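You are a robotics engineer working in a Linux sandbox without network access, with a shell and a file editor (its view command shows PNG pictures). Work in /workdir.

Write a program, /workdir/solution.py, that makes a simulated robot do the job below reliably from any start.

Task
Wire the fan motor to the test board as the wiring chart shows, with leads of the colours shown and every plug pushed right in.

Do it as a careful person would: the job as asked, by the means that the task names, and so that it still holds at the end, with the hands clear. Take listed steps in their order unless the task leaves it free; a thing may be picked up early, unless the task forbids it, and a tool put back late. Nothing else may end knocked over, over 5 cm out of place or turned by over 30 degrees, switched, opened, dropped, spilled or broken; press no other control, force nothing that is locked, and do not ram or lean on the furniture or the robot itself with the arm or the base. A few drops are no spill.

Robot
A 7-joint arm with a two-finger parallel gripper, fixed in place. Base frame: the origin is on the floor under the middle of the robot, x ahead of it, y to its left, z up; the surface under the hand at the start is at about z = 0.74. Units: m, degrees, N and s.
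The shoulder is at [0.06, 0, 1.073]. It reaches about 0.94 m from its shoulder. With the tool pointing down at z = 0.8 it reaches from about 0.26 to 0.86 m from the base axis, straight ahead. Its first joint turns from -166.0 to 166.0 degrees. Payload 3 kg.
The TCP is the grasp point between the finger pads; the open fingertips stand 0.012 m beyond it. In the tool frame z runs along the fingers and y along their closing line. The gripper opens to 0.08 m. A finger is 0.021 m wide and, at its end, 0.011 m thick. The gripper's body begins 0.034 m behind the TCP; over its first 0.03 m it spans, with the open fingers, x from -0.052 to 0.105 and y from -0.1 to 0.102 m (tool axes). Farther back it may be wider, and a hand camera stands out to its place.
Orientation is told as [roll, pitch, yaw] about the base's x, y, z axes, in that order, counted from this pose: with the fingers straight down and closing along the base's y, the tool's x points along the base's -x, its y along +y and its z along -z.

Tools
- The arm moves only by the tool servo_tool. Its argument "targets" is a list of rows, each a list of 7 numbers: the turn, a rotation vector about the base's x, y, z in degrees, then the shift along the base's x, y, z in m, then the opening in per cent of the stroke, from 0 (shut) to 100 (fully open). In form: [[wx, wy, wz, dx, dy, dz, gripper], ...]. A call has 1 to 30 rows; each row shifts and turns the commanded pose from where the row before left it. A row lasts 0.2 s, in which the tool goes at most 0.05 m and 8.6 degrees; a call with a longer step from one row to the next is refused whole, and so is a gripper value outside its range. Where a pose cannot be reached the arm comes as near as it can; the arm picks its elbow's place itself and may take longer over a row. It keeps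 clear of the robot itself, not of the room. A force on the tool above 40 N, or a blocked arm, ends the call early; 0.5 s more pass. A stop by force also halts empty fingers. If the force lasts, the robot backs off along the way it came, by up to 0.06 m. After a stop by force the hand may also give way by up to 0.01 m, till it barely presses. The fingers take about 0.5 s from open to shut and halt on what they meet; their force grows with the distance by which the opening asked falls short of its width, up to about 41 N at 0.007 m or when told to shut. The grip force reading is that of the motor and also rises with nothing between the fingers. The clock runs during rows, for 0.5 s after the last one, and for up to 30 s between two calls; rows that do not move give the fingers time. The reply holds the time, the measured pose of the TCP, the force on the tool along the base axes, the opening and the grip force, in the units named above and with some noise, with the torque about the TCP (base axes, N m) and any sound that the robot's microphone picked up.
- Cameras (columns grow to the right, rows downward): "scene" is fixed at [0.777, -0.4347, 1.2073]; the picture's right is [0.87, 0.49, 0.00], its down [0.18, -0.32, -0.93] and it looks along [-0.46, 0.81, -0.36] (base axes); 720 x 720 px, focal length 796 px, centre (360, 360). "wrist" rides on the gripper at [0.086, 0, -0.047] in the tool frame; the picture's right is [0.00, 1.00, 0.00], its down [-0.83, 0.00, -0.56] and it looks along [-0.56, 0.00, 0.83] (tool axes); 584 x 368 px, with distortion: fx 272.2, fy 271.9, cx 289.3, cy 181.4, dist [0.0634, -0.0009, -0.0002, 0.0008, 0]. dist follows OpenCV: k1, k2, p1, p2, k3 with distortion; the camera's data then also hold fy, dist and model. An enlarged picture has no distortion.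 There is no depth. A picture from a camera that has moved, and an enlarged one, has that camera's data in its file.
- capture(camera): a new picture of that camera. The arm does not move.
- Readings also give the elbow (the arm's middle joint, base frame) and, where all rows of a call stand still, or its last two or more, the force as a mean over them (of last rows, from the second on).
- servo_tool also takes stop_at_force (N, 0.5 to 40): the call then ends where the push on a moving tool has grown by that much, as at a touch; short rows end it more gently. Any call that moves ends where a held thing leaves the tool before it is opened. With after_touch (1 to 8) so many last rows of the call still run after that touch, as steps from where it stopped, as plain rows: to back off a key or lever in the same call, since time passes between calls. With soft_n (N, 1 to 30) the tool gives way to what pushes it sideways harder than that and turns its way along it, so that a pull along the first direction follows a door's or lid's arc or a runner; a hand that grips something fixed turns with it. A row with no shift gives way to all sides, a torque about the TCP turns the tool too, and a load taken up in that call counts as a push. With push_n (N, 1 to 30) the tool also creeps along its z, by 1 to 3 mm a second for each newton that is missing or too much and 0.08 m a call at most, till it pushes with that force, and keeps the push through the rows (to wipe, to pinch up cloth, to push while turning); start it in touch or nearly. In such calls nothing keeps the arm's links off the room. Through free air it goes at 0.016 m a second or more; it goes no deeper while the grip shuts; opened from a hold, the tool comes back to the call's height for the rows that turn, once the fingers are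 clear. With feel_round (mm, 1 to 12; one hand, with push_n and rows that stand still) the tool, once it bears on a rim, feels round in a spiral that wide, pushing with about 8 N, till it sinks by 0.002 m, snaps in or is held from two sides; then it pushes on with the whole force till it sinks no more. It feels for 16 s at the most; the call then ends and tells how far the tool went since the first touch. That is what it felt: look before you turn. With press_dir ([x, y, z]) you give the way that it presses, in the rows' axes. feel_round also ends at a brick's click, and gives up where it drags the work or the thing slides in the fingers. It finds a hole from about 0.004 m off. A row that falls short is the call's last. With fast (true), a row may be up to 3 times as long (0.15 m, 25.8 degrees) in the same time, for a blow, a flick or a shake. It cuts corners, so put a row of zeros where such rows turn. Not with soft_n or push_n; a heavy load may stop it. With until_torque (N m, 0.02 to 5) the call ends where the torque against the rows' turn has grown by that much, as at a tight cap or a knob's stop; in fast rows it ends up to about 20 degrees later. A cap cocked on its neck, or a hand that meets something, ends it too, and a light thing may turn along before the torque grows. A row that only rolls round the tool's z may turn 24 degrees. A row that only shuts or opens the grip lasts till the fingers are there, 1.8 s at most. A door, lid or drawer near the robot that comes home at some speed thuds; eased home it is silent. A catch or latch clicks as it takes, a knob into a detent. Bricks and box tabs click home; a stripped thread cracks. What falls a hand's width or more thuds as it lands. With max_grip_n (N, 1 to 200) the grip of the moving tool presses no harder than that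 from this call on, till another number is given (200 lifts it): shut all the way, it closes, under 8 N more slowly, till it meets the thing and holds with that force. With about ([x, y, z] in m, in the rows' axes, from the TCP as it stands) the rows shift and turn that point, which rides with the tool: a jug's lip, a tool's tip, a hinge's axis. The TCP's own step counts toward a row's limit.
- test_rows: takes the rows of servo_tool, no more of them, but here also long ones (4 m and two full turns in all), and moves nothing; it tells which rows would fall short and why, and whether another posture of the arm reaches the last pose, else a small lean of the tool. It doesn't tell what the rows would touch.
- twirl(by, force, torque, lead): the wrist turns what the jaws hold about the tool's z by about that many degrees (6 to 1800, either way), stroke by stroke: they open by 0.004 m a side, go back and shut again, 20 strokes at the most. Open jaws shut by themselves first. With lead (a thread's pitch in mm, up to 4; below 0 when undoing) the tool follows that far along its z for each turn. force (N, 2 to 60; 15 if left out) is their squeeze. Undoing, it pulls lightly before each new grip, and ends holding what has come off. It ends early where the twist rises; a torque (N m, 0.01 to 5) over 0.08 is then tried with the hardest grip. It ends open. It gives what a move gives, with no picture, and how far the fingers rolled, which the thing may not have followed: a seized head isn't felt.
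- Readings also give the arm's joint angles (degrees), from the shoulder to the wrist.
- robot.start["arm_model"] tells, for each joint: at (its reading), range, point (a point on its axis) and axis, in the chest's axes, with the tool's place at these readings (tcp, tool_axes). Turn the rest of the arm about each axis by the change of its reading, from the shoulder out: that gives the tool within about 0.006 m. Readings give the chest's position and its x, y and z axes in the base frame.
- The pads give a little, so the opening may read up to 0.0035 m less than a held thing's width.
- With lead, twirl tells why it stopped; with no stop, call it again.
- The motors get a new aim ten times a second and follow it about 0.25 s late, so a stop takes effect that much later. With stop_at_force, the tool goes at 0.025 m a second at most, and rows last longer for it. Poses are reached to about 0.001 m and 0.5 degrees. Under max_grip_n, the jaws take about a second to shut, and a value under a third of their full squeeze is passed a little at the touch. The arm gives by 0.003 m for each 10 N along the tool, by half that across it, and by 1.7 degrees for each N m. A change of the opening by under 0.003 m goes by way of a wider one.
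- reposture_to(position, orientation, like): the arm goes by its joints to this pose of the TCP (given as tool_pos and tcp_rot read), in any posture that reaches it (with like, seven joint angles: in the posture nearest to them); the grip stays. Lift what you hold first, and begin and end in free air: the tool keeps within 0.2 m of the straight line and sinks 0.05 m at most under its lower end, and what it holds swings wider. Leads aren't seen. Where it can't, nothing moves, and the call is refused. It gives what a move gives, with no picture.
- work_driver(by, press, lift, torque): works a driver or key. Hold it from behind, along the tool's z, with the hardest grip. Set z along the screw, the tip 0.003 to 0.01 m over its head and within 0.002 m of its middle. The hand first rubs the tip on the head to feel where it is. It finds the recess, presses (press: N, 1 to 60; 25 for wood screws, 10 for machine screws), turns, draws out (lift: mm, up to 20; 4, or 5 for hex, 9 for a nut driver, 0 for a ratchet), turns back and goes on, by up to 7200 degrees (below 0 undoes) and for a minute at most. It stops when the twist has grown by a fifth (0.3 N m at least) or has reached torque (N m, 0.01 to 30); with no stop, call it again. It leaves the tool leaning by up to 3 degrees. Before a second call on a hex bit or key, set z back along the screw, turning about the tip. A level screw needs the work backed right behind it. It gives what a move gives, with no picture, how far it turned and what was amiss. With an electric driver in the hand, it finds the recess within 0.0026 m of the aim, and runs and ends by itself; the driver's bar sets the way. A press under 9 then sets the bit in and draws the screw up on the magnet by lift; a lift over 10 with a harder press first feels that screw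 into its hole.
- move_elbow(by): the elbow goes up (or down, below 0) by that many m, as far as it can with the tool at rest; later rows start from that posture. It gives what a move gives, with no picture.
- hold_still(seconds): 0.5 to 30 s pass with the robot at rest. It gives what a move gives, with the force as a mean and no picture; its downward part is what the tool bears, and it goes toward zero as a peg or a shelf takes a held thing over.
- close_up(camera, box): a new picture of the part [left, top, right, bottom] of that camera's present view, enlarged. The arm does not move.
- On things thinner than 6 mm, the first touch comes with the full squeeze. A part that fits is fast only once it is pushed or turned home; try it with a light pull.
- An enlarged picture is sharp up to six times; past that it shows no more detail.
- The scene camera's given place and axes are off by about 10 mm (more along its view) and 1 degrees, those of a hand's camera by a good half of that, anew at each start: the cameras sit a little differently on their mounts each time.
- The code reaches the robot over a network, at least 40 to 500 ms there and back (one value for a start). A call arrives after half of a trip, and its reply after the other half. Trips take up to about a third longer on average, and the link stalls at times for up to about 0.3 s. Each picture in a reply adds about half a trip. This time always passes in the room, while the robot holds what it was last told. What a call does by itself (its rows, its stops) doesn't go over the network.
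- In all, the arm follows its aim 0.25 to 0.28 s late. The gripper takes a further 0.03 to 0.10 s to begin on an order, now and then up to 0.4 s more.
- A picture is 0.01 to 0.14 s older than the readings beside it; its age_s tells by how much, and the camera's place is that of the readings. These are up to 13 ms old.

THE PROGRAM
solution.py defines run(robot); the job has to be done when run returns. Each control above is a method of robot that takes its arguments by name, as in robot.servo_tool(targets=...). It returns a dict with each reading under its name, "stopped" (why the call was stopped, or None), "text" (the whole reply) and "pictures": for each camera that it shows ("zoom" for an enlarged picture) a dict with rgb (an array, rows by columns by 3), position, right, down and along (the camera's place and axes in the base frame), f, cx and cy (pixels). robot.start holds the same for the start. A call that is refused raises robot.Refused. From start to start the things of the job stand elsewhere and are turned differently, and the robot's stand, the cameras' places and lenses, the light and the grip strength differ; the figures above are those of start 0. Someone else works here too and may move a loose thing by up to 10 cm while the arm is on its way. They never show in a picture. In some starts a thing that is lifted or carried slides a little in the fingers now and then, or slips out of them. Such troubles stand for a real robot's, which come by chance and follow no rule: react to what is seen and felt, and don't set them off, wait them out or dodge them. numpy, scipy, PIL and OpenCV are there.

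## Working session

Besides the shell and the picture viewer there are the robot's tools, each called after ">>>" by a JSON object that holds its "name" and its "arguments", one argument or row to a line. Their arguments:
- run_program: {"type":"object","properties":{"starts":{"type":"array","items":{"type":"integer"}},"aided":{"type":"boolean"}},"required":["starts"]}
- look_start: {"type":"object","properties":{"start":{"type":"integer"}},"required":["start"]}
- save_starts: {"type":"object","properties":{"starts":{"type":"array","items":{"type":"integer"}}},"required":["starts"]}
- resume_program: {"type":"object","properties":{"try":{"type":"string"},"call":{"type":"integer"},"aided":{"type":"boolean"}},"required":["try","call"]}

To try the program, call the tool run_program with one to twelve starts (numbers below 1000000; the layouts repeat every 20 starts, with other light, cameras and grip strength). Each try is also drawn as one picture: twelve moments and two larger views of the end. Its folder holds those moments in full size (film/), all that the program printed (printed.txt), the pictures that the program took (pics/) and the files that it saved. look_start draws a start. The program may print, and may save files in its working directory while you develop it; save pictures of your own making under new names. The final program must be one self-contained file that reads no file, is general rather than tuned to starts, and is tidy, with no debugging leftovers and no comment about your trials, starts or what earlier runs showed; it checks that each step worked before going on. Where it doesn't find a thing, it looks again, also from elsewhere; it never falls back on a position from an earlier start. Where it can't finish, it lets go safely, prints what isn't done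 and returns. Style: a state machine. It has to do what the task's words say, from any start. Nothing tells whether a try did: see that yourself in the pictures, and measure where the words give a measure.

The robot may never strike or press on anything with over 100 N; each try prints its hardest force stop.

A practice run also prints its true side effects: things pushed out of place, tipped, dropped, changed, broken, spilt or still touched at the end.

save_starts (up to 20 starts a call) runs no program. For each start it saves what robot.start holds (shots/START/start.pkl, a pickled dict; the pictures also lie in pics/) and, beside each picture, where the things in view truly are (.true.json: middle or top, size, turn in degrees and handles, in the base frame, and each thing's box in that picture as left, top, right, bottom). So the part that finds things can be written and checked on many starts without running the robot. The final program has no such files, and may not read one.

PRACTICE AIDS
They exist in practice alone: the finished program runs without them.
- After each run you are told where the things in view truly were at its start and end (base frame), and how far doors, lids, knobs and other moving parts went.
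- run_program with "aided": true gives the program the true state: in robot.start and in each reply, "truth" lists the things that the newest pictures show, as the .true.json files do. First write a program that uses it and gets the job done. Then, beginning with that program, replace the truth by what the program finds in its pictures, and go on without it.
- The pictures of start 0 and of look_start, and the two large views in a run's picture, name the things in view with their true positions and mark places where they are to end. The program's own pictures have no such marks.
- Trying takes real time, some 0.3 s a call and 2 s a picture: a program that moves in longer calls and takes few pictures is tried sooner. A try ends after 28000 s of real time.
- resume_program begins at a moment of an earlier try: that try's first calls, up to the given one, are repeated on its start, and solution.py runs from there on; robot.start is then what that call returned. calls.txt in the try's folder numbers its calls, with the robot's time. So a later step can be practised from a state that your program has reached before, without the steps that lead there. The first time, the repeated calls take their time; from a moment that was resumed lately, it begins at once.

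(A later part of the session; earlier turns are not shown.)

>>> {"name": "run_program", "arguments": {
  "starts": [5001,5002,5003,5004,5005,5006,5007,5008,5009,5010,5011,5012]
}}

```text
start 5001: the program ran to its end; ended at 1470 s after 817 calls; force stops 0; side effects: none; picture: runs/040_start5001/film.png
truly, at the start (base frame, m): red test lead middle [0.151, 0.527, 0.742]; red plug middle [0.271, 0.586, 0.746], turned -73.0 degrees; red plug middle [0.282, 0.547, 0.746], turned -73.0 degrees; yellow test lead middle [0.274, 0.484, 0.742]; yellow plug middle [0.343, 0.597, 0.746], turned -40.0 degrees; yellow plug middle [0.374, 0.571, 0.746], turned -40.0 degrees; red test lead middle [0.342, 0.392, 0.742]; red plug middle [0.421, 0.502, 0.746], turned -44.0 degrees; red plug middle [0.446, 0.469, 0.746], turned -52.0 degrees; black test lead middle [0.376, 0.337, 0.742]; black plug middle [0.468, 0.434, 0.746], turned -54.0 degrees; black plug middle [0.491, 0.401, 0.746], turned -57.0 degrees; red test lead middle [0.434, 0.27, 0.742]; red plug middle [0.521, 0.37, 0.746], turned -50.0 degrees; red plug middle [0.547, 0.34, 0.746], turned -50.0 degrees; yellow test lead middle [0.453, 0.201, 0.742]
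truly, at the end (base frame, m): red test lead middle [0.29, 0.559, 0.754]; red plug middle [0.402, 0.609, 0.785], turned -117.0 degrees; red plug middle [0.376, 0.635, 0.785], turned -46.0 degrees; yellow test lead middle [0.558, 0.298, 0.761]; yellow plug middle [0.72, 0.292, 0.785], turned -45.0 degrees; yellow plug middle [0.56, 0.452, 0.785], turned 135.0 degrees; red test lead middle [0.309, 0.531, 0.758]; red plug middle [0.35, 0.662, 0.785], turned -46.0 degrees; red plug middle [0.455, 0.557, 0.785], turned -45.0 degrees; black test lead middle [0.514, 0.328, 0.757]; black plug middle [0.533, 0.478, 0.785], turned -45.0 degrees; black plug middle [0.642, 0.37, 0.785], turned -45.0 degrees; red test lead middle [0.378, 0.463, 0.764]; red plug middle [0.507, 0.505, 0.785], turned -45.0 degrees; red plug middle [0.429, 0.583, 0.785], turned 134.0 degrees; yellow test lead middle [0.547, 0.304, 0.756]

start 5002: the program ran to its end; ended at 1436 s after 820 calls; force stops 0; side effects: none; picture: runs/040_start5002/film.png
truly, at the start (base frame, m): red test lead middle [0.109, 0.603, 0.742]; red plug middle [0.195, 0.706, 0.746], turned -55.0 degrees; red plug middle [0.218, 0.673, 0.746], turned -55.0 degrees; yellow test lead middle [0.169, 0.517, 0.742]; yellow plug middle [0.232, 0.633, 0.746], turned -37.0 degrees; yellow plug middle [0.264, 0.609, 0.746], turned -37.0 degrees; red test lead middle [0.247, 0.456, 0.742]; red plug middle [0.329, 0.561, 0.746], turned -47.0 degrees; red plug middle [0.356, 0.531, 0.746], turned -47.0 degrees; black test lead middle [0.322, 0.364, 0.742]; black plug middle [0.372, 0.486, 0.746], turned -31.0 degrees; black plug middle [0.407, 0.466, 0.746], turned -35.0 degrees; red test lead middle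 [0.316, 0.308, 0.743]; red plug middle [0.406, 0.41, 0.746], turned -43.0 degrees; red plug middle [0.424, 0.379, 0.746], turned -46.0 degrees; yellow test lead middle [0.344, 0.198, 0.742]
truly, at the end (base frame, m): red test lead middle [0.222, 0.55, 0.758]; red plug middle [0.244, 0.697, 0.785], turned -45.0 degrees; red plug middle [0.349, 0.592, 0.785], turned -45.0 degrees; yellow test lead middle [0.441, 0.331, 0.774]; yellow plug middle [0.588, 0.353, 0.785], turned -45.0 degrees; yellow plug middle [0.48, 0.461, 0.785], turned 135.0 degrees; red test lead middle [0.269, 0.498, 0.756]; red plug middle [0.323, 0.618, 0.785], turned -45.0 degrees; red plug middle [0.401, 0.54, 0.785], turned -45.0 degrees; black test lead middle [0.395, 0.374, 0.756]; black plug middle [0.427, 0.514, 0.785], turned -45.0 degrees; black plug middle [0.536, 0.406, 0.785], turned -45.0 degrees; red test lead middle [0.394, 0.396, 0.76]; red plug middle [0.375, 0.566, 0.785], turned -45.0 degrees; red plug middle [0.562, 0.379, 0.785], turned -45.0 degrees; yellow test lead middle [0.454, 0.336, 0.758]

start 5003: the program ran to its end; ended at 1776 s after 841 calls; force stops 0; side effects: none; picture: runs/040_start5003/film.png
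truly, at the start (base frame, m): red test lead middle [0.226, 0.396, 0.742]; red plug middle [0.287, 0.513, 0.746], turned -36.0 degrees; red plug middle [0.319, 0.49, 0.746], turned -36.0 degrees; yellow test lead middle [0.232, 0.316, 0.742]; yellow plug middle [0.313, 0.422, 0.746], turned -45.0 degrees; yellow plug middle [0.34, 0.393, 0.746], turned -46.0 degrees; red test lead middle [0.316, 0.3, 0.742]; red plug middle [0.4, 0.403, 0.746], turned -48.0 degrees; red plug middle [0.427, 0.373, 0.746], turned -48.0 degrees; black test lead middle [0.364, 0.249, 0.742]; black plug middle [0.452, 0.348, 0.746], turned -50.0 degrees; black plug middle [0.478, 0.317, 0.746], turned -50.0 degrees; red test lead middle [0.412, 0.211, 0.742]; red plug middle [0.515, 0.294, 0.746], turned -60.0 degrees; red plug middle [0.535, 0.26, 0.746], turned -60.0 degrees; yellow test lead middle [0.461, 0.044, 0.744]
truly, at the end (base frame, m): red test lead middle [0.254, 0.454, 0.754]; red plug middle [0.368, 0.503, 0.785], turned -45.0 degrees; red plug middle [0.341, 0.529, 0.785], turned -44.0 degrees; yellow test lead middle [0.521, 0.185, 0.766]; yellow plug middle [0.524, 0.346, 0.785], turned -44.0 degrees; yellow plug middle [0.685, 0.185, 0.785], turned -45.0 degrees; red test lead middle [0.358, 0.351, 0.756]; red plug middle [0.472, 0.398, 0.785], turned -45.0 degrees; red plug middle [0.394, 0.477, 0.785], turned -44.0 degrees; black test lead middle [0.465, 0.24, 0.759]; black plug middle [0.606, 0.264, 0.785], turned -44.0 degrees; black plug middle [0.498, 0.372, 0.785], turned 135.0 degrees; red test lead middle [0.29, 0.418, 0.765]; red plug middle [0.42, 0.45, 0.785], turned 136.0 degrees; red plug middle [0.315, 0.555, 0.785], turned -44.0 degrees; yellow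 test lead middle [0.525, 0.214, 0.766]

start 5004: the program ran to its end; ended at 1427 s after 848 calls; force stops 0; side effects: none; picture: runs/040_start5004/film.png
truly, at the start (base frame, m): red test lead middle [0.23, 0.5, 0.743]; red plug middle [0.273, 0.626, 0.746], turned -28.0 degrees; red plug middle [0.308, 0.606, 0.746], turned -30.0 degrees; yellow test lead middle [0.226, 0.452, 0.743]; yellow plug middle [0.329, 0.536, 0.746], turned -58.0 degrees; yellow plug middle [0.349, 0.502, 0.746], turned -60.0 degrees; red test lead middle [0.305, 0.455, 0.743]; red plug middle [0.402, 0.54, 0.746], turned -61.0 degrees; red plug middle [0.43, 0.51, 0.746], turned -59.0 degrees; black test lead middle [0.381, 0.31, 0.742]; black plug middle [0.444, 0.427, 0.746], turned -37.0 degrees; black plug middle [0.476, 0.403, 0.746], turned -37.0 degrees; red test lead middle [0.426, 0.241, 0.742]; red plug middle [0.506, 0.347, 0.746], turned -46.0 degrees; red plug middle [0.534, 0.319, 0.746], turned -46.0 degrees; yellow test lead middle [0.508, 0.192, 0.742]
truly, at the end (base frame, m): red test lead middle [0.314, 0.526, 0.758]; red plug middle [0.351, 0.661, 0.785], turned -45.0 degrees; red plug middle [0.455, 0.557, 0.785], turned -45.0 degrees; yellow test lead middle [0.56, 0.298, 0.761]; yellow plug middle [0.72, 0.291, 0.785], turned -45.0 degrees; yellow plug middle [0.56, 0.452, 0.785], turned 135.0 degrees; red test lead middle [0.378, 0.459, 0.756]; red plug middle [0.429, 0.583, 0.785], turned -45.0 degrees; red plug middle [0.507, 0.504, 0.785], turned -45.0 degrees; black test lead middle [0.518, 0.326, 0.756]; black plug middle [0.534, 0.478, 0.785], turned -45.0 degrees; black plug middle [0.642, 0.37, 0.785], turned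 -45.0 degrees; red test lead middle [0.304, 0.532, 0.756]; red plug middle [0.377, 0.635, 0.785], turned -45.0 degrees; red plug middle [0.403, 0.609, 0.785], turned -45.0 degrees; yellow test lead middle [0.549, 0.302, 0.756]

start 5005: the program ran to its end; ended at 1360 s after 813 calls; force stops 0; side effects: none; picture: runs/040_start5005/film.png
truly, at the start (base frame, m): red test lead middle [0.217, 0.61, 0.742]; red plug middle [0.298, 0.714, 0.746], turned -46.0 degrees; red plug middle [0.326, 0.685, 0.746], turned -46.0 degrees; yellow test lead middle [0.298, 0.524, 0.743]; yellow plug middle [0.379, 0.632, 0.746], turned -43.0 degrees; yellow plug middle [0.385, 0.616, 0.746], turned -34.0 degrees; red test lead middle [0.337, 0.495, 0.743]; red plug middle [0.434, 0.576, 0.746], turned -63.0 degrees; red plug middle [0.459, 0.555, 0.746], turned -60.0 degrees; black test lead middle [0.392, 0.403, 0.742]; black plug middle [0.472, 0.509, 0.746], turned -45.0 degrees; black plug middle [0.5, 0.48, 0.746], turned -46.0 degrees; red test lead middle [0.407, 0.337, 0.742]; red plug middle [0.504, 0.428, 0.746], turned -55.0 degrees; red plug middle [0.526, 0.395, 0.746], turned -55.0 degrees; yellow test lead middle [0.464, 0.288, 0.742]
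truly, at the end (base frame, m): red test lead middle [0.312, 0.597, 0.759]; red plug middle [0.351, 0.732, 0.785], turned -45.0 degrees; red plug middle [0.455, 0.627, 0.785], turned -45.0 degrees; yellow test lead middle [0.553, 0.369, 0.774]; yellow plug middle [0.72, 0.362, 0.785], turned 136.0 degrees; yellow plug middle [0.56, 0.523, 0.785], turned -45.0 degrees; red test lead middle [0.505, 0.426, 0.772]; red plug middle [0.481, 0.601, 0.785], turned -45.0 degrees; red plug middle [0.668, 0.415, 0.785], turned -45.0 degrees; black test lead middle [0.499, 0.416, 0.762]; black plug middle [0.642, 0.441, 0.785], turned -45.0 degrees; black plug middle [0.534, 0.549, 0.785], turned 134.0 degrees; red test lead middle [0.301, 0.605, 0.756]; red plug middle [0.377, 0.706, 0.785], turned -45.0 degrees; red plug middle [0.403, 0.68, 0.785], turned -45.0 degrees; yellow test lead middle [0.551, 0.385, 0.763]

start 5006: the program ran to its end; ended at 1708 s after 1002 calls; force stops 1, the hardest at 40 N; side effects: none; picture: runs/040_start5006/film.png
truly, at the start (base frame, m): red test lead middle [0.238, 0.35, 0.742]; red plug middle [0.299, 0.468, 0.746], turned -36.0 degrees; red plug middle [0.331, 0.444, 0.746], turned -36.0 degrees; yellow test lead middle [0.312, 0.336, 0.742]; yellow plug middle [0.391, 0.442, 0.746], turned -45.0 degrees; yellow plug middle [0.419, 0.414, 0.746], turned -45.0 degrees; red test lead middle [0.407, 0.262, 0.742]; red plug middle [0.446, 0.389, 0.746], turned -25.0 degrees; red plug middle [0.482, 0.372, 0.746], turned -29.0 degrees; black test lead middle [0.453, 0.199, 0.744]; black plug middle [0.513, 0.31, 0.746], turned 160.0 degrees; black plug middle [0.545, 0.295, 0.746], turned 137.0 degrees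; red test lead middle [0.449, 0.163, 0.742]; red plug middle [0.543, 0.257, 0.746], turned -54.0 degrees; red plug middle [0.566, 0.225, 0.746], turned -54.0 degrees; yellow test lead middle [0.522, 0.061, 0.742]
truly, at the end (base frame, m): red test lead middle [0.353, 0.417, 0.756]; red plug middle [0.412, 0.529, 0.785], turned -45.0 degrees; red plug middle [0.438, 0.503, 0.785], turned -45.0 degrees; yellow test lead middle [0.591, 0.187, 0.761]; yellow plug middle [0.595, 0.346, 0.785], turned -32.0 degrees; yellow plug middle [0.756, 0.185, 0.785], turned -45.0 degrees; red test lead middle [0.533, 0.255, 0.762]; red plug middle [0.517, 0.425, 0.785], turned -45.0 degrees; red plug middle [0.703, 0.238, 0.785], turned -45.0 degrees; black test lead middle [0.557, 0.319, 0.774]; black plug middle [0.677, 0.264, 0.785], turned 135.0 degrees; black plug middle [0.569, 0.372, 0.785], turned -45.0 degrees; red test lead middle [0.423, 0.349, 0.763]; red plug middle [0.543, 0.398, 0.785], turned 135.0 degrees; red plug middle [0.464, 0.477, 0.785], turned -45.0 degrees; yellow test lead middle [0.59, 0.181, 0.755]
Setback: the fingers did not get down round the lead.
Setback: the fingers did not close on what they should.
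Setback: the fingers did not close on what they should.
Setback: the fingers did not get down round the lead.

start 5007: the program ran to its end; ended at 1746 s after 854 calls; force stops 0; side effects: none; picture: runs/040_start5007/film.png
truly, at the start (base frame, m): red test lead middle [0.189, 0.433, 0.742]; red plug middle [0.277, 0.533, 0.746], turned -50.0 degrees; red plug middle [0.302, 0.502, 0.746], turned -50.0 degrees; yellow test lead middle [0.264, 0.351, 0.742]; yellow plug middle [0.323, 0.47, 0.746], turned -35.0 degrees; yellow plug middle [0.356, 0.447, 0.746], turned -35.0 degrees; red test lead middle [0.272, 0.277, 0.742]; red plug middle [0.347, 0.387, 0.746], turned -43.0 degrees; red plug middle [0.376, 0.359, 0.746], turned -43.0 degrees; black test lead middle [0.359, 0.208, 0.742]; black plug middle [0.418, 0.327, 0.746], turned -35.0 degrees; black plug middle [0.451, 0.304, 0.746], turned -35.0 degrees; red test lead middle [0.455, 0.18, 0.742]; red plug middle [0.519, 0.296, 0.746], turned -38.0 degrees; red plug middle [0.55, 0.271, 0.746], turned -38.0 degrees; yellow test lead middle [0.43, 0.095, 0.743]
truly, at the end (base frame, m): red test lead middle [0.284, 0.415, 0.756]; red plug middle [0.341, 0.529, 0.785], turned -45.0 degrees; red plug middle [0.367, 0.503, 0.785], turned -45.0 degrees; yellow test lead middle [0.534, 0.184, 0.757]; yellow plug middle [0.685, 0.186, 0.785], turned 135.0 degrees; yellow plug middle [0.524, 0.346, 0.785], turned -45.0 degrees; red test lead middle [0.463, 0.255, 0.761]; red plug middle [0.446, 0.425, 0.785], turned -45.0 degrees; red plug middle [0.632, 0.238, 0.785], turned -45.0 degrees; black test lead middle [0.467, 0.231, 0.757]; black plug middle [0.498, 0.372,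 0.785], turned -45.0 degrees; black plug middle [0.606, 0.264, 0.785], turned -45.0 degrees; red test lead middle [0.281, 0.416, 0.759]; red plug middle [0.315, 0.555, 0.785], turned -45.0 degrees; red plug middle [0.42, 0.451, 0.785], turned -45.0 degrees; yellow test lead middle [0.524, 0.178, 0.757]
Setback: the fingers did not get down round the lead.

start 5008: the program ran to its end; ended at 1365 s after 812 calls; force stops 0; side effects: none; picture: runs/040_start5008/film.png
truly, at the start (base frame, m): red test lead middle [0.254, 0.54, 0.742]; red plug middle [0.358, 0.622, 0.746], turned -61.0 degrees; red plug middle [0.378, 0.587, 0.746], turned -61.0 degrees; yellow test lead middle [0.332, 0.46, 0.742]; yellow plug middle [0.433, 0.547, 0.746], turned -58.0 degrees; yellow plug middle [0.454, 0.513, 0.746], turned -58.0 degrees; red test lead middle [0.431, 0.383, 0.742]; red plug middle [0.494, 0.498, 0.746], turned -36.0 degrees; red plug middle [0.527, 0.475, 0.746], turned -36.0 degrees; black test lead middle [0.462, 0.325, 0.742]; black plug middle [0.543, 0.431, 0.746], turned -47.0 degrees; black plug middle [0.571, 0.401, 0.746], turned -47.0 degrees; red test lead middle [0.555, 0.295, 0.742]; red plug middle [0.631, 0.404, 0.746], turned -43.0 degrees; red plug middle [0.66, 0.376, 0.746], turned -44.0 degrees; yellow test lead middle [0.546, 0.16, 0.742]
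truly, at the end (base frame, m): red test lead middle [0.377, 0.531, 0.764]; red plug middle [0.473, 0.609, 0.785], turned 134.0 degrees; red plug middle [0.447, 0.635, 0.785], turned -45.0 degrees; yellow test lead middle [0.628, 0.3, 0.763]; yellow plug middle [0.791, 0.292, 0.785], turned -45.0 degrees; yellow plug middle [0.63, 0.452, 0.785], turned 135.0 degrees; red test lead middle [0.452, 0.457, 0.755]; red plug middle [0.499, 0.583, 0.785], turned -45.0 degrees; red plug middle [0.578, 0.505, 0.785], turned -45.0 degrees; black test lead middle [0.588, 0.326, 0.757]; black plug middle [0.604, 0.478, 0.785], turned -45.0 degrees; black plug middle [0.712, 0.37, 0.785], turned -45.0 degrees; red test lead middle [0.384, 0.529, 0.767]; red plug middle [0.526, 0.557, 0.785], turned -45.0 degrees; red plug middle [0.421, 0.662, 0.785], turned 135.0 degrees; yellow test lead middle [0.619, 0.305, 0.756]

start 5009: the program ran to its end; ended at 1529 s after 813 calls; force stops 0; side effects: none; picture: runs/040_start5009/film.png
truly, at the start (base frame, m): red test lead middle [0.259, 0.241, 0.742]; red plug middle [0.329, 0.353, 0.746], turned -41.0 degrees; red plug middle [0.36, 0.327, 0.746], turned -41.0 degrees; yellow test lead middle [0.276, 0.35, 0.742]; yellow plug middle [0.321, 0.474, 0.746], turned -28.0 degrees; yellow plug middle [0.357, 0.455, 0.746], turned -29.0 degrees; red test lead middle [0.365, 0.259, 0.742]; red plug middle [0.411, 0.383, 0.746], turned -29.0 degrees; red plug middle [0.446, 0.364, 0.746], turned -29.0 degrees; black test lead middle [0.418, 0.153, 0.743]; black plug middle [0.464, 0.282, 0.746], turned -26.0 degrees; black plug middle [0.491, 0.257, 0.746], turned -26.0 degrees; red test lead middle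 [0.455, 0.141, 0.743]; red plug middle [0.539, 0.236, 0.746], turned -47.0 degrees; red plug middle [0.57, 0.216, 0.746], turned -51.0 degrees; yellow test lead middle [0.404, 0.069, 0.743]
truly, at the end (base frame, m): red test lead middle [0.369, 0.413, 0.773]; red plug middle [0.377, 0.494, 0.785], turned -45.0 degrees; red plug middle [0.403, 0.468, 0.785], turned -45.0 degrees; yellow test lead middle [0.56, 0.139, 0.768]; yellow plug middle [0.694, 0.176, 0.785], turned 136.0 degrees; yellow plug middle [0.586, 0.284, 0.785], turned -45.0 degrees; red test lead middle [0.393, 0.318, 0.755]; red plug middle [0.507, 0.363, 0.785], turned -45.0 degrees; red plug middle [0.429, 0.442, 0.785], turned -45.0 degrees; black test lead middle [0.497, 0.202, 0.768]; black plug middle [0.642, 0.229, 0.785], turned -45.0 degrees; black plug middle [0.534, 0.337, 0.785], turned 135.0 degrees; red test lead middle [0.502, 0.216, 0.774]; red plug middle [0.481, 0.389, 0.785], turned -45.0 degrees; red plug middle [0.668, 0.202, 0.785], turned -45.0 degrees; yellow test lead middle [0.573, 0.151, 0.764]

start 5010: the program ran to its end; ended at 1435 s after 806 calls; force stops 0; side effects: none; picture: runs/040_start5010/film.png
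truly, at the start (base frame, m): red test lead middle [0.085, 0.626, 0.75]; red plug middle [0.184, 0.711, 0.746], turned -59.0 degrees; red plug middle [0.204, 0.676, 0.746], turned -59.0 degrees; yellow test lead middle [0.157, 0.501, 0.742]; yellow plug middle [0.254, 0.592, 0.746], turned -55.0 degrees; yellow plug middle [0.277, 0.559, 0.746], turned -55.0 degrees; red test lead middle [0.209, 0.435, 0.742]; red plug middle [0.308, 0.523, 0.746], turned -57.0 degrees; red plug middle [0.329, 0.49, 0.746], turned -57.0 degrees; black test lead middle [0.29, 0.401, 0.742]; black plug middle [0.389, 0.489, 0.746], turned -57.0 degrees; black plug middle [0.411, 0.455, 0.746], turned -57.0 degrees; red test lead middle [0.329, 0.279, 0.742]; red plug middle [0.4, 0.392, 0.746], turned -41.0 degrees; red plug middle [0.43, 0.365, 0.746], turned -41.0 degrees; yellow test lead middle [0.382, 0.213, 0.742]
truly, at the end (base frame, m): red test lead middle [0.217, 0.56, 0.764]; red plug middle [0.349, 0.592, 0.785], turned 134.0 degrees; red plug middle [0.244, 0.697, 0.785], turned -46.0 degrees; yellow test lead middle [0.458, 0.327, 0.762]; yellow plug middle [0.614, 0.327, 0.785], turned 135.0 degrees; yellow plug middle [0.454, 0.488, 0.785], turned -45.0 degrees; red test lead middle [0.268, 0.497, 0.758]; red plug middle [0.323, 0.618, 0.785], turned -46.0 degrees; red plug middle [0.401, 0.54, 0.785], turned -45.0 degrees; black test lead middle [0.393, 0.378, 0.755]; black plug middle [0.427, 0.514, 0.785], turned -45.0 degrees; black plug middle [0.536, 0.405, 0.785], turned -45.0 degrees; red test lead middle [0.205, 0.563, 0.767]; red plug middle [0.297, 0.645, 0.785], turned -46.0 degrees; red plug middle [0.27, 0.671, 0.785], turned 134.0 degrees; yellow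 test lead middle [0.443, 0.329, 0.755]

start 5011: the program ran to its end; ended at 1410 s after 829 calls; force stops 0; side effects: none; picture: runs/040_start5011/film.png
truly, at the start (base frame, m): red test lead middle [0.121, 0.426, 0.742]; red plug middle [0.217, 0.517, 0.746], turned -55.0 degrees; red plug middle [0.24, 0.484, 0.746], turned -55.0 degrees; yellow test lead middle [0.222, 0.36, 0.742]; yellow plug middle [0.292, 0.473, 0.746], turned -41.0 degrees; yellow plug middle [0.323, 0.447, 0.746], turned -41.0 degrees; red test lead middle [0.268, 0.296, 0.742]; red plug middle [0.334, 0.411, 0.746], turned -39.0 degrees; red plug middle [0.365, 0.386, 0.746], turned -39.0 degrees; black test lead middle [0.34, 0.248, 0.742]; black plug middle [0.405, 0.364, 0.746], turned -37.0 degrees; black plug middle [0.437, 0.34, 0.746], turned -37.0 degrees; red test lead middle [0.334, 0.163, 0.742]; red plug middle [0.413, 0.27, 0.746], turned -45.0 degrees; red plug middle [0.44, 0.242, 0.746], turned -45.0 degrees; yellow test lead middle [0.4, 0.122, 0.742]
truly, at the end (base frame, m): red test lead middle [0.24, 0.456, 0.756]; red plug middle [0.306, 0.565, 0.785], turned -45.0 degrees; red plug middle [0.332, 0.539, 0.785], turned -45.0 degrees; yellow test lead middle [0.495, 0.22, 0.765]; yellow plug middle [0.65, 0.221, 0.785], turned 136.0 degrees; yellow plug middle [0.489, 0.381, 0.785], turned -45.0 degrees; red test lead middle [0.305, 0.388, 0.759]; red plug middle [0.358, 0.512, 0.785], turned -45.0 degrees; red plug middle [0.437, 0.434, 0.785], turned -45.0 degrees; black test lead middle [0.429, 0.274, 0.761]; black plug middle [0.571, 0.299, 0.785], turned -45.0 degrees; black plug middle [0.463, 0.408, 0.785], turned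 135.0 degrees; red test lead middle [0.248, 0.449, 0.758]; red plug middle [0.28, 0.591, 0.785], turned -45.0 degrees; red plug middle [0.384, 0.486, 0.785], turned -45.0 degrees; yellow test lead middle [0.482, 0.221, 0.76]

start 5012: the program ran to its end; ended at 1414 s after 839 calls; force stops 0; side effects: none; picture: runs/040_start5012/film.png
truly, at the start (base frame, m): red test lead middle [0.207, 0.348, 0.744]; red plug middle [0.221, 0.481, 0.746], turned -16.0 degrees; red plug middle [0.26, 0.469, 0.746], turned -18.0 degrees; yellow test lead middle [0.216, 0.355, 0.743]; yellow plug middle [0.317, 0.44, 0.746], turned -54.0 degrees; yellow plug middle [0.339, 0.406, 0.746], turned -59.0 degrees; red test lead middle [0.296, 0.298, 0.742]; red plug middle [0.388, 0.394, 0.746], turned -53.0 degrees; red plug middle [0.412, 0.362, 0.746], turned -53.0 degrees; black test lead middle [0.364, 0.196, 0.742]; black plug middle [0.425, 0.313, 0.746], turned -36.0 degrees; black plug middle [0.458, 0.29, 0.746], turned -36.0 degrees; red test lead middle [0.44, 0.166, 0.742]; red plug middle [0.508, 0.281, 0.746], turned -37.0 degrees; red plug middle [0.539, 0.254, 0.746], turned -39.0 degrees; yellow test lead middle [0.498, 0.135, 0.742]
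truly, at the end (base frame, m): red test lead middle [0.275, 0.429, 0.765]; red plug middle [0.42, 0.451, 0.785], turned -45.0 degrees; red plug middle [0.315, 0.555, 0.785], turned 135.0 degrees; yellow test lead middle [0.524, 0.183, 0.759]; yellow plug middle [0.524, 0.346, 0.785], turned -45.0 degrees; yellow plug middle [0.685, 0.186, 0.785], turned -45.0 degrees; red test lead middle [0.345, 0.35, 0.756]; red plug middle [0.394, 0.477, 0.785], turned -45.0 degrees; red plug middle [0.472, 0.398, 0.785], turned -45.0 degrees; black test lead middle [0.463, 0.242, 0.764]; black plug middle [0.606, 0.264, 0.785], turned -45.0 degrees; black plug middle [0.498, 0.372, 0.785], turned 135.0 degrees; red test lead middle [0.268, 0.424, 0.761]; red plug middle [0.341, 0.529, 0.785], turned -45.0 degrees; red plug middle [0.367, 0.503, 0.785], turned -45.0 degrees; yellow test lead middle [0.51, 0.212, 0.769]
```

```bash
cd /workdir/dev; R=/workdir/runs; python3 endstrip.py /workdir/v/a.png $R/040_start5001 $R/040_start5002 $R/040_start5003 $R/040_start5004 $R/040_start5005 $R/040_start5006; python3 endstrip.py /workdir/v/b.png $R/040_start5007 $R/040_start5008 $R/040_start5009 $R/040_start5010 $R/040_start5011 $R/040_start5012; python3 endcmp.py $R/040_*; cd ..; grep -H . runs/040*/printed.txt
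```

```text
start5001  -0.5  -0.3  -0.8  -0.7  -0.6  -0.2  -0.5  -0.6  -0.1  -0.1  -0.3   0.1   0.1   0.2
start5002  -0.1   0.1   0.0   0.1  -0.1   0.2   0.2   0.2  -0.1   0.7   0.3   0.1   0.7   0.2
start5003  -0.2  -0.2  -0.2  -0.2  -0.2  -0.1   0.3   0.2   0.6   0.2   0.4   0.1   0.2   0.6
start5004   0.3   0.3   0.2  -0.3  -0.2   0.0  -0.1  -0.4  -0.4  -0.3  -0.5  -0.3  -0.6  -0.4
start5005   0.2  -0.2   0.2  -0.1   0.0   0.4   0.5  -0.3   0.5   0.1  -0.2   0.0  -0.1  -0.2
start5006   0.0  -0.1  -0.2  -0.4   0.0   0.8   0.2   0.1  -0.2   0.0  -0.2   0.2   0.1  -0.3
start5007   0.2   0.0   0.1   0.1   0.0  -0.1  -0.4  -0.1   0.1   0.2  -0.1  -0.1  -0.1  -0.1
start5008   0.2   0.3   0.7   0.2   0.2   0.4   0.4   0.2   0.2   0.4   0.2   0.2   0.4   0.5
start5009   0.4   0.3   0.2   0.2   0.2   0.0  -0.1  -0.1  -0.3   0.1  -0.2   0.0   0.4  -0.2
start5010   0.2   0.2   0.2   0.0   0.1  -0.1  -0.2   0.2   0.3   0.0   0.0   0.1   0.0   0.3
start5011  -0.2  -0.2  -0.5  -0.2  -0.3  -0.2  -0.2  -0.2  -0.6  -0.7  -0.5  -0.5  -0.5  -0.5
start5012  -0.1  -0.1  -0.1   0.1  -0.3   0.2   0.2  -0.2  -0.4  -0.2  -0.3  -0.1  -0.2   0.1
runs/040_start5006/printed.txt:Setback: the fingers did not get down round the lead.
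runs/040_start5006/printed.txt:Setback: the fingers did not close on what they should.
runs/040_start5006/printed.txt:Setback: the fingers did not close on what they should.
runs/040_start5006/printed.txt:Setback: the fingers did not get down round the lead.
runs/040_start5007/printed.txt:Setback: the fingers did not get down round the lead.
```

View /workdir/v/a.png

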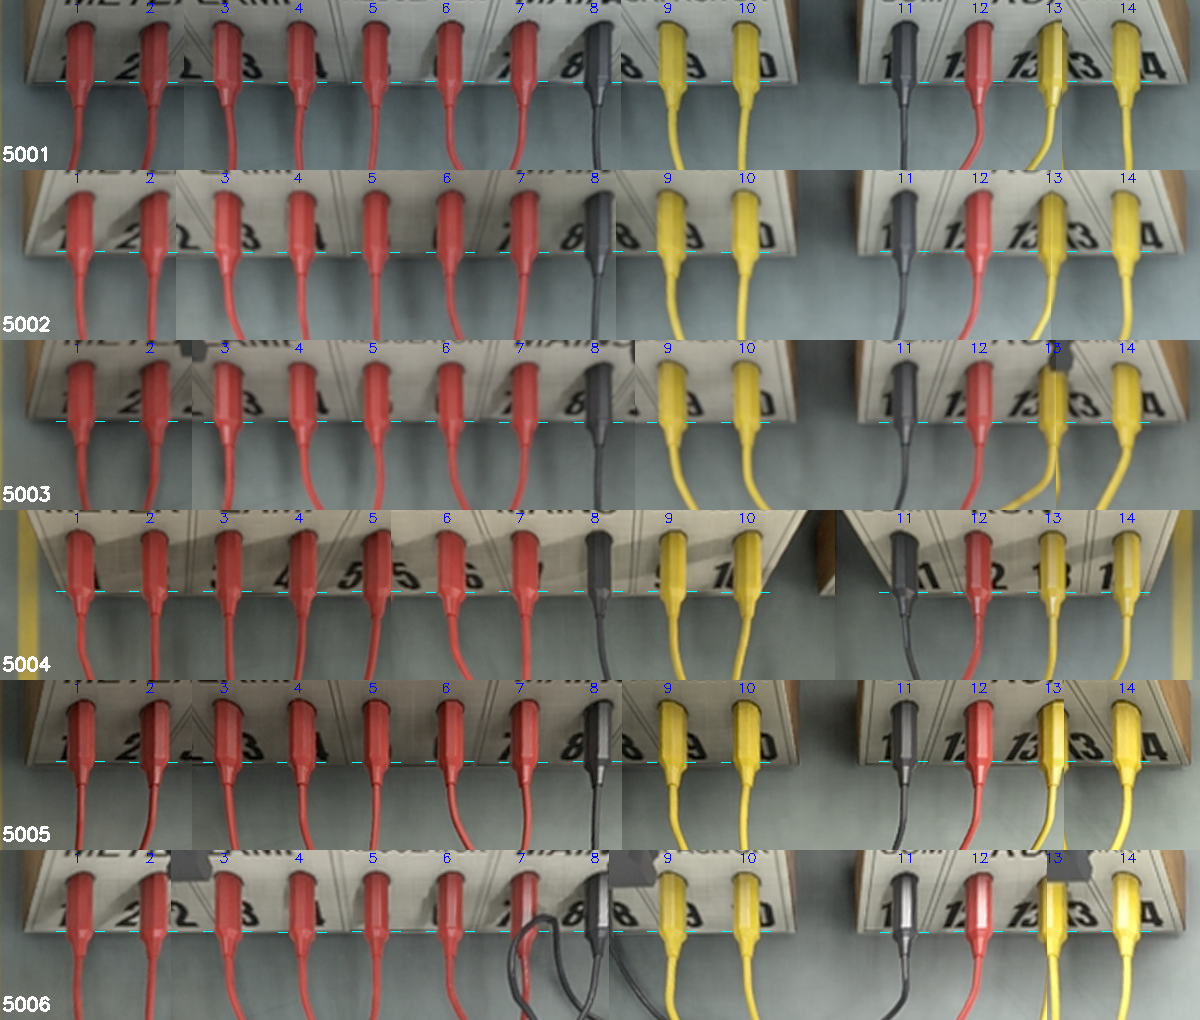

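View /workdir/v/b.png

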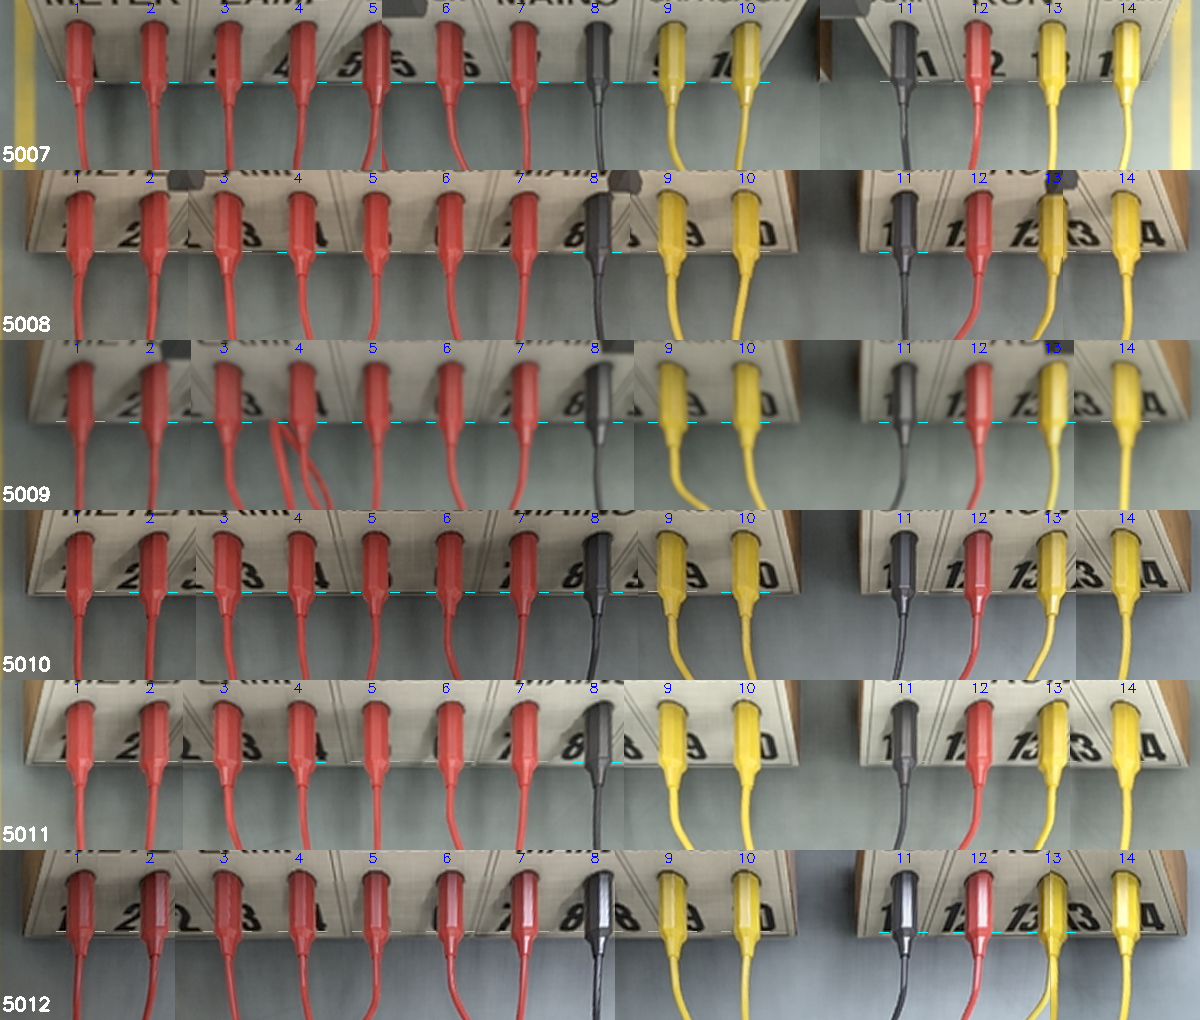

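View /workdir/runs/040_start5006/film.png

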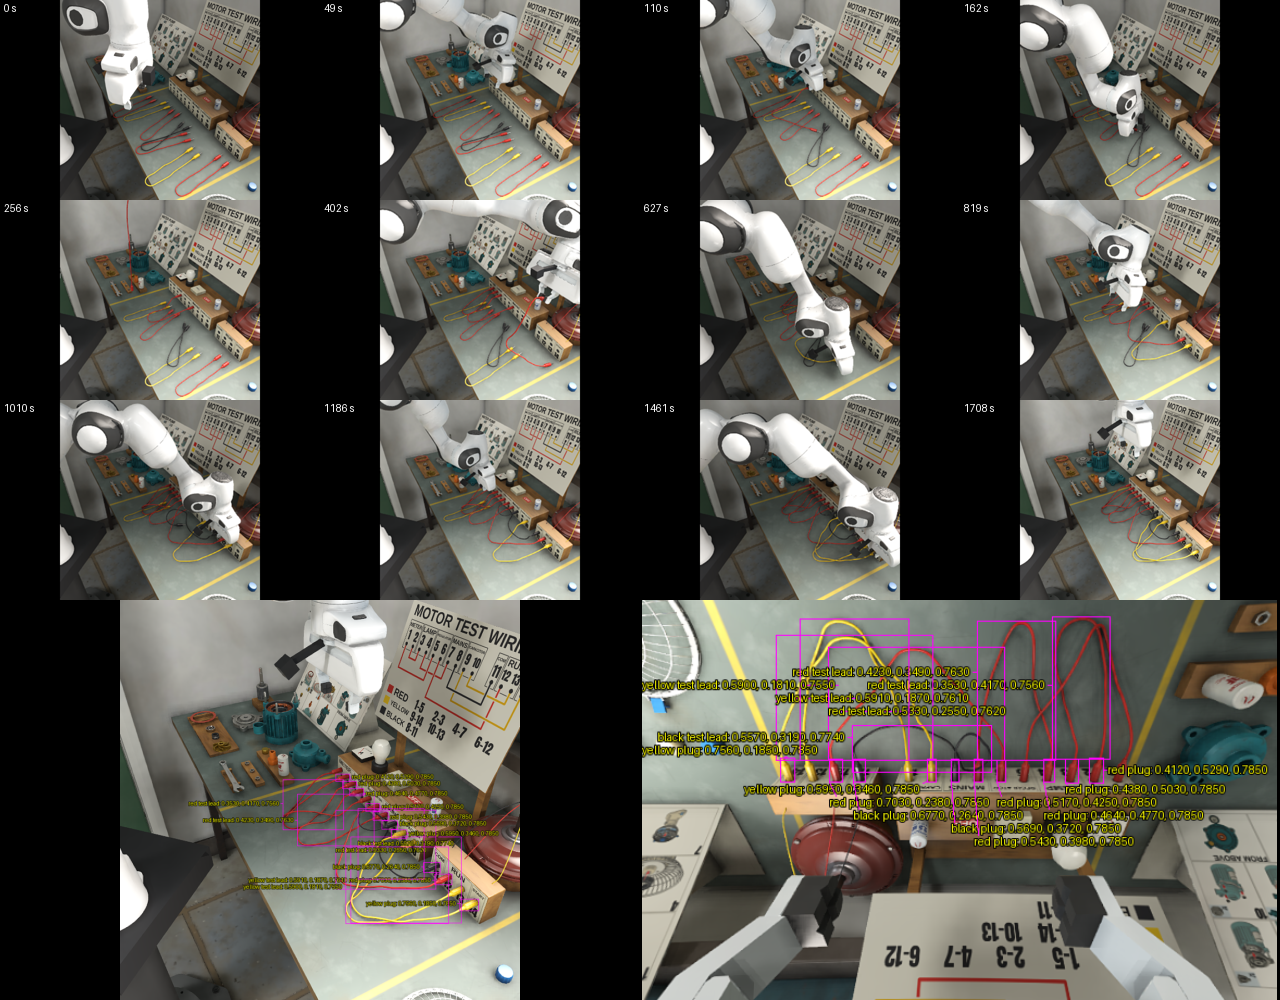

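```bash
cd /workdir/runs/040_start5006; ls; grep -n -i -E "stop|force" calls.txt | grep -v -i "stop_at_force" | head -10; head -5 calls.txt | cut -c1-300
```

```text
calls.txt
film
film.png
pics
printed.txt
solution.py
1 1.2 s servo_tool
2 1.3 s close_up
3 1.4 s close_up
4 4.0 s servo_tool
5 4.1 s close_up
```

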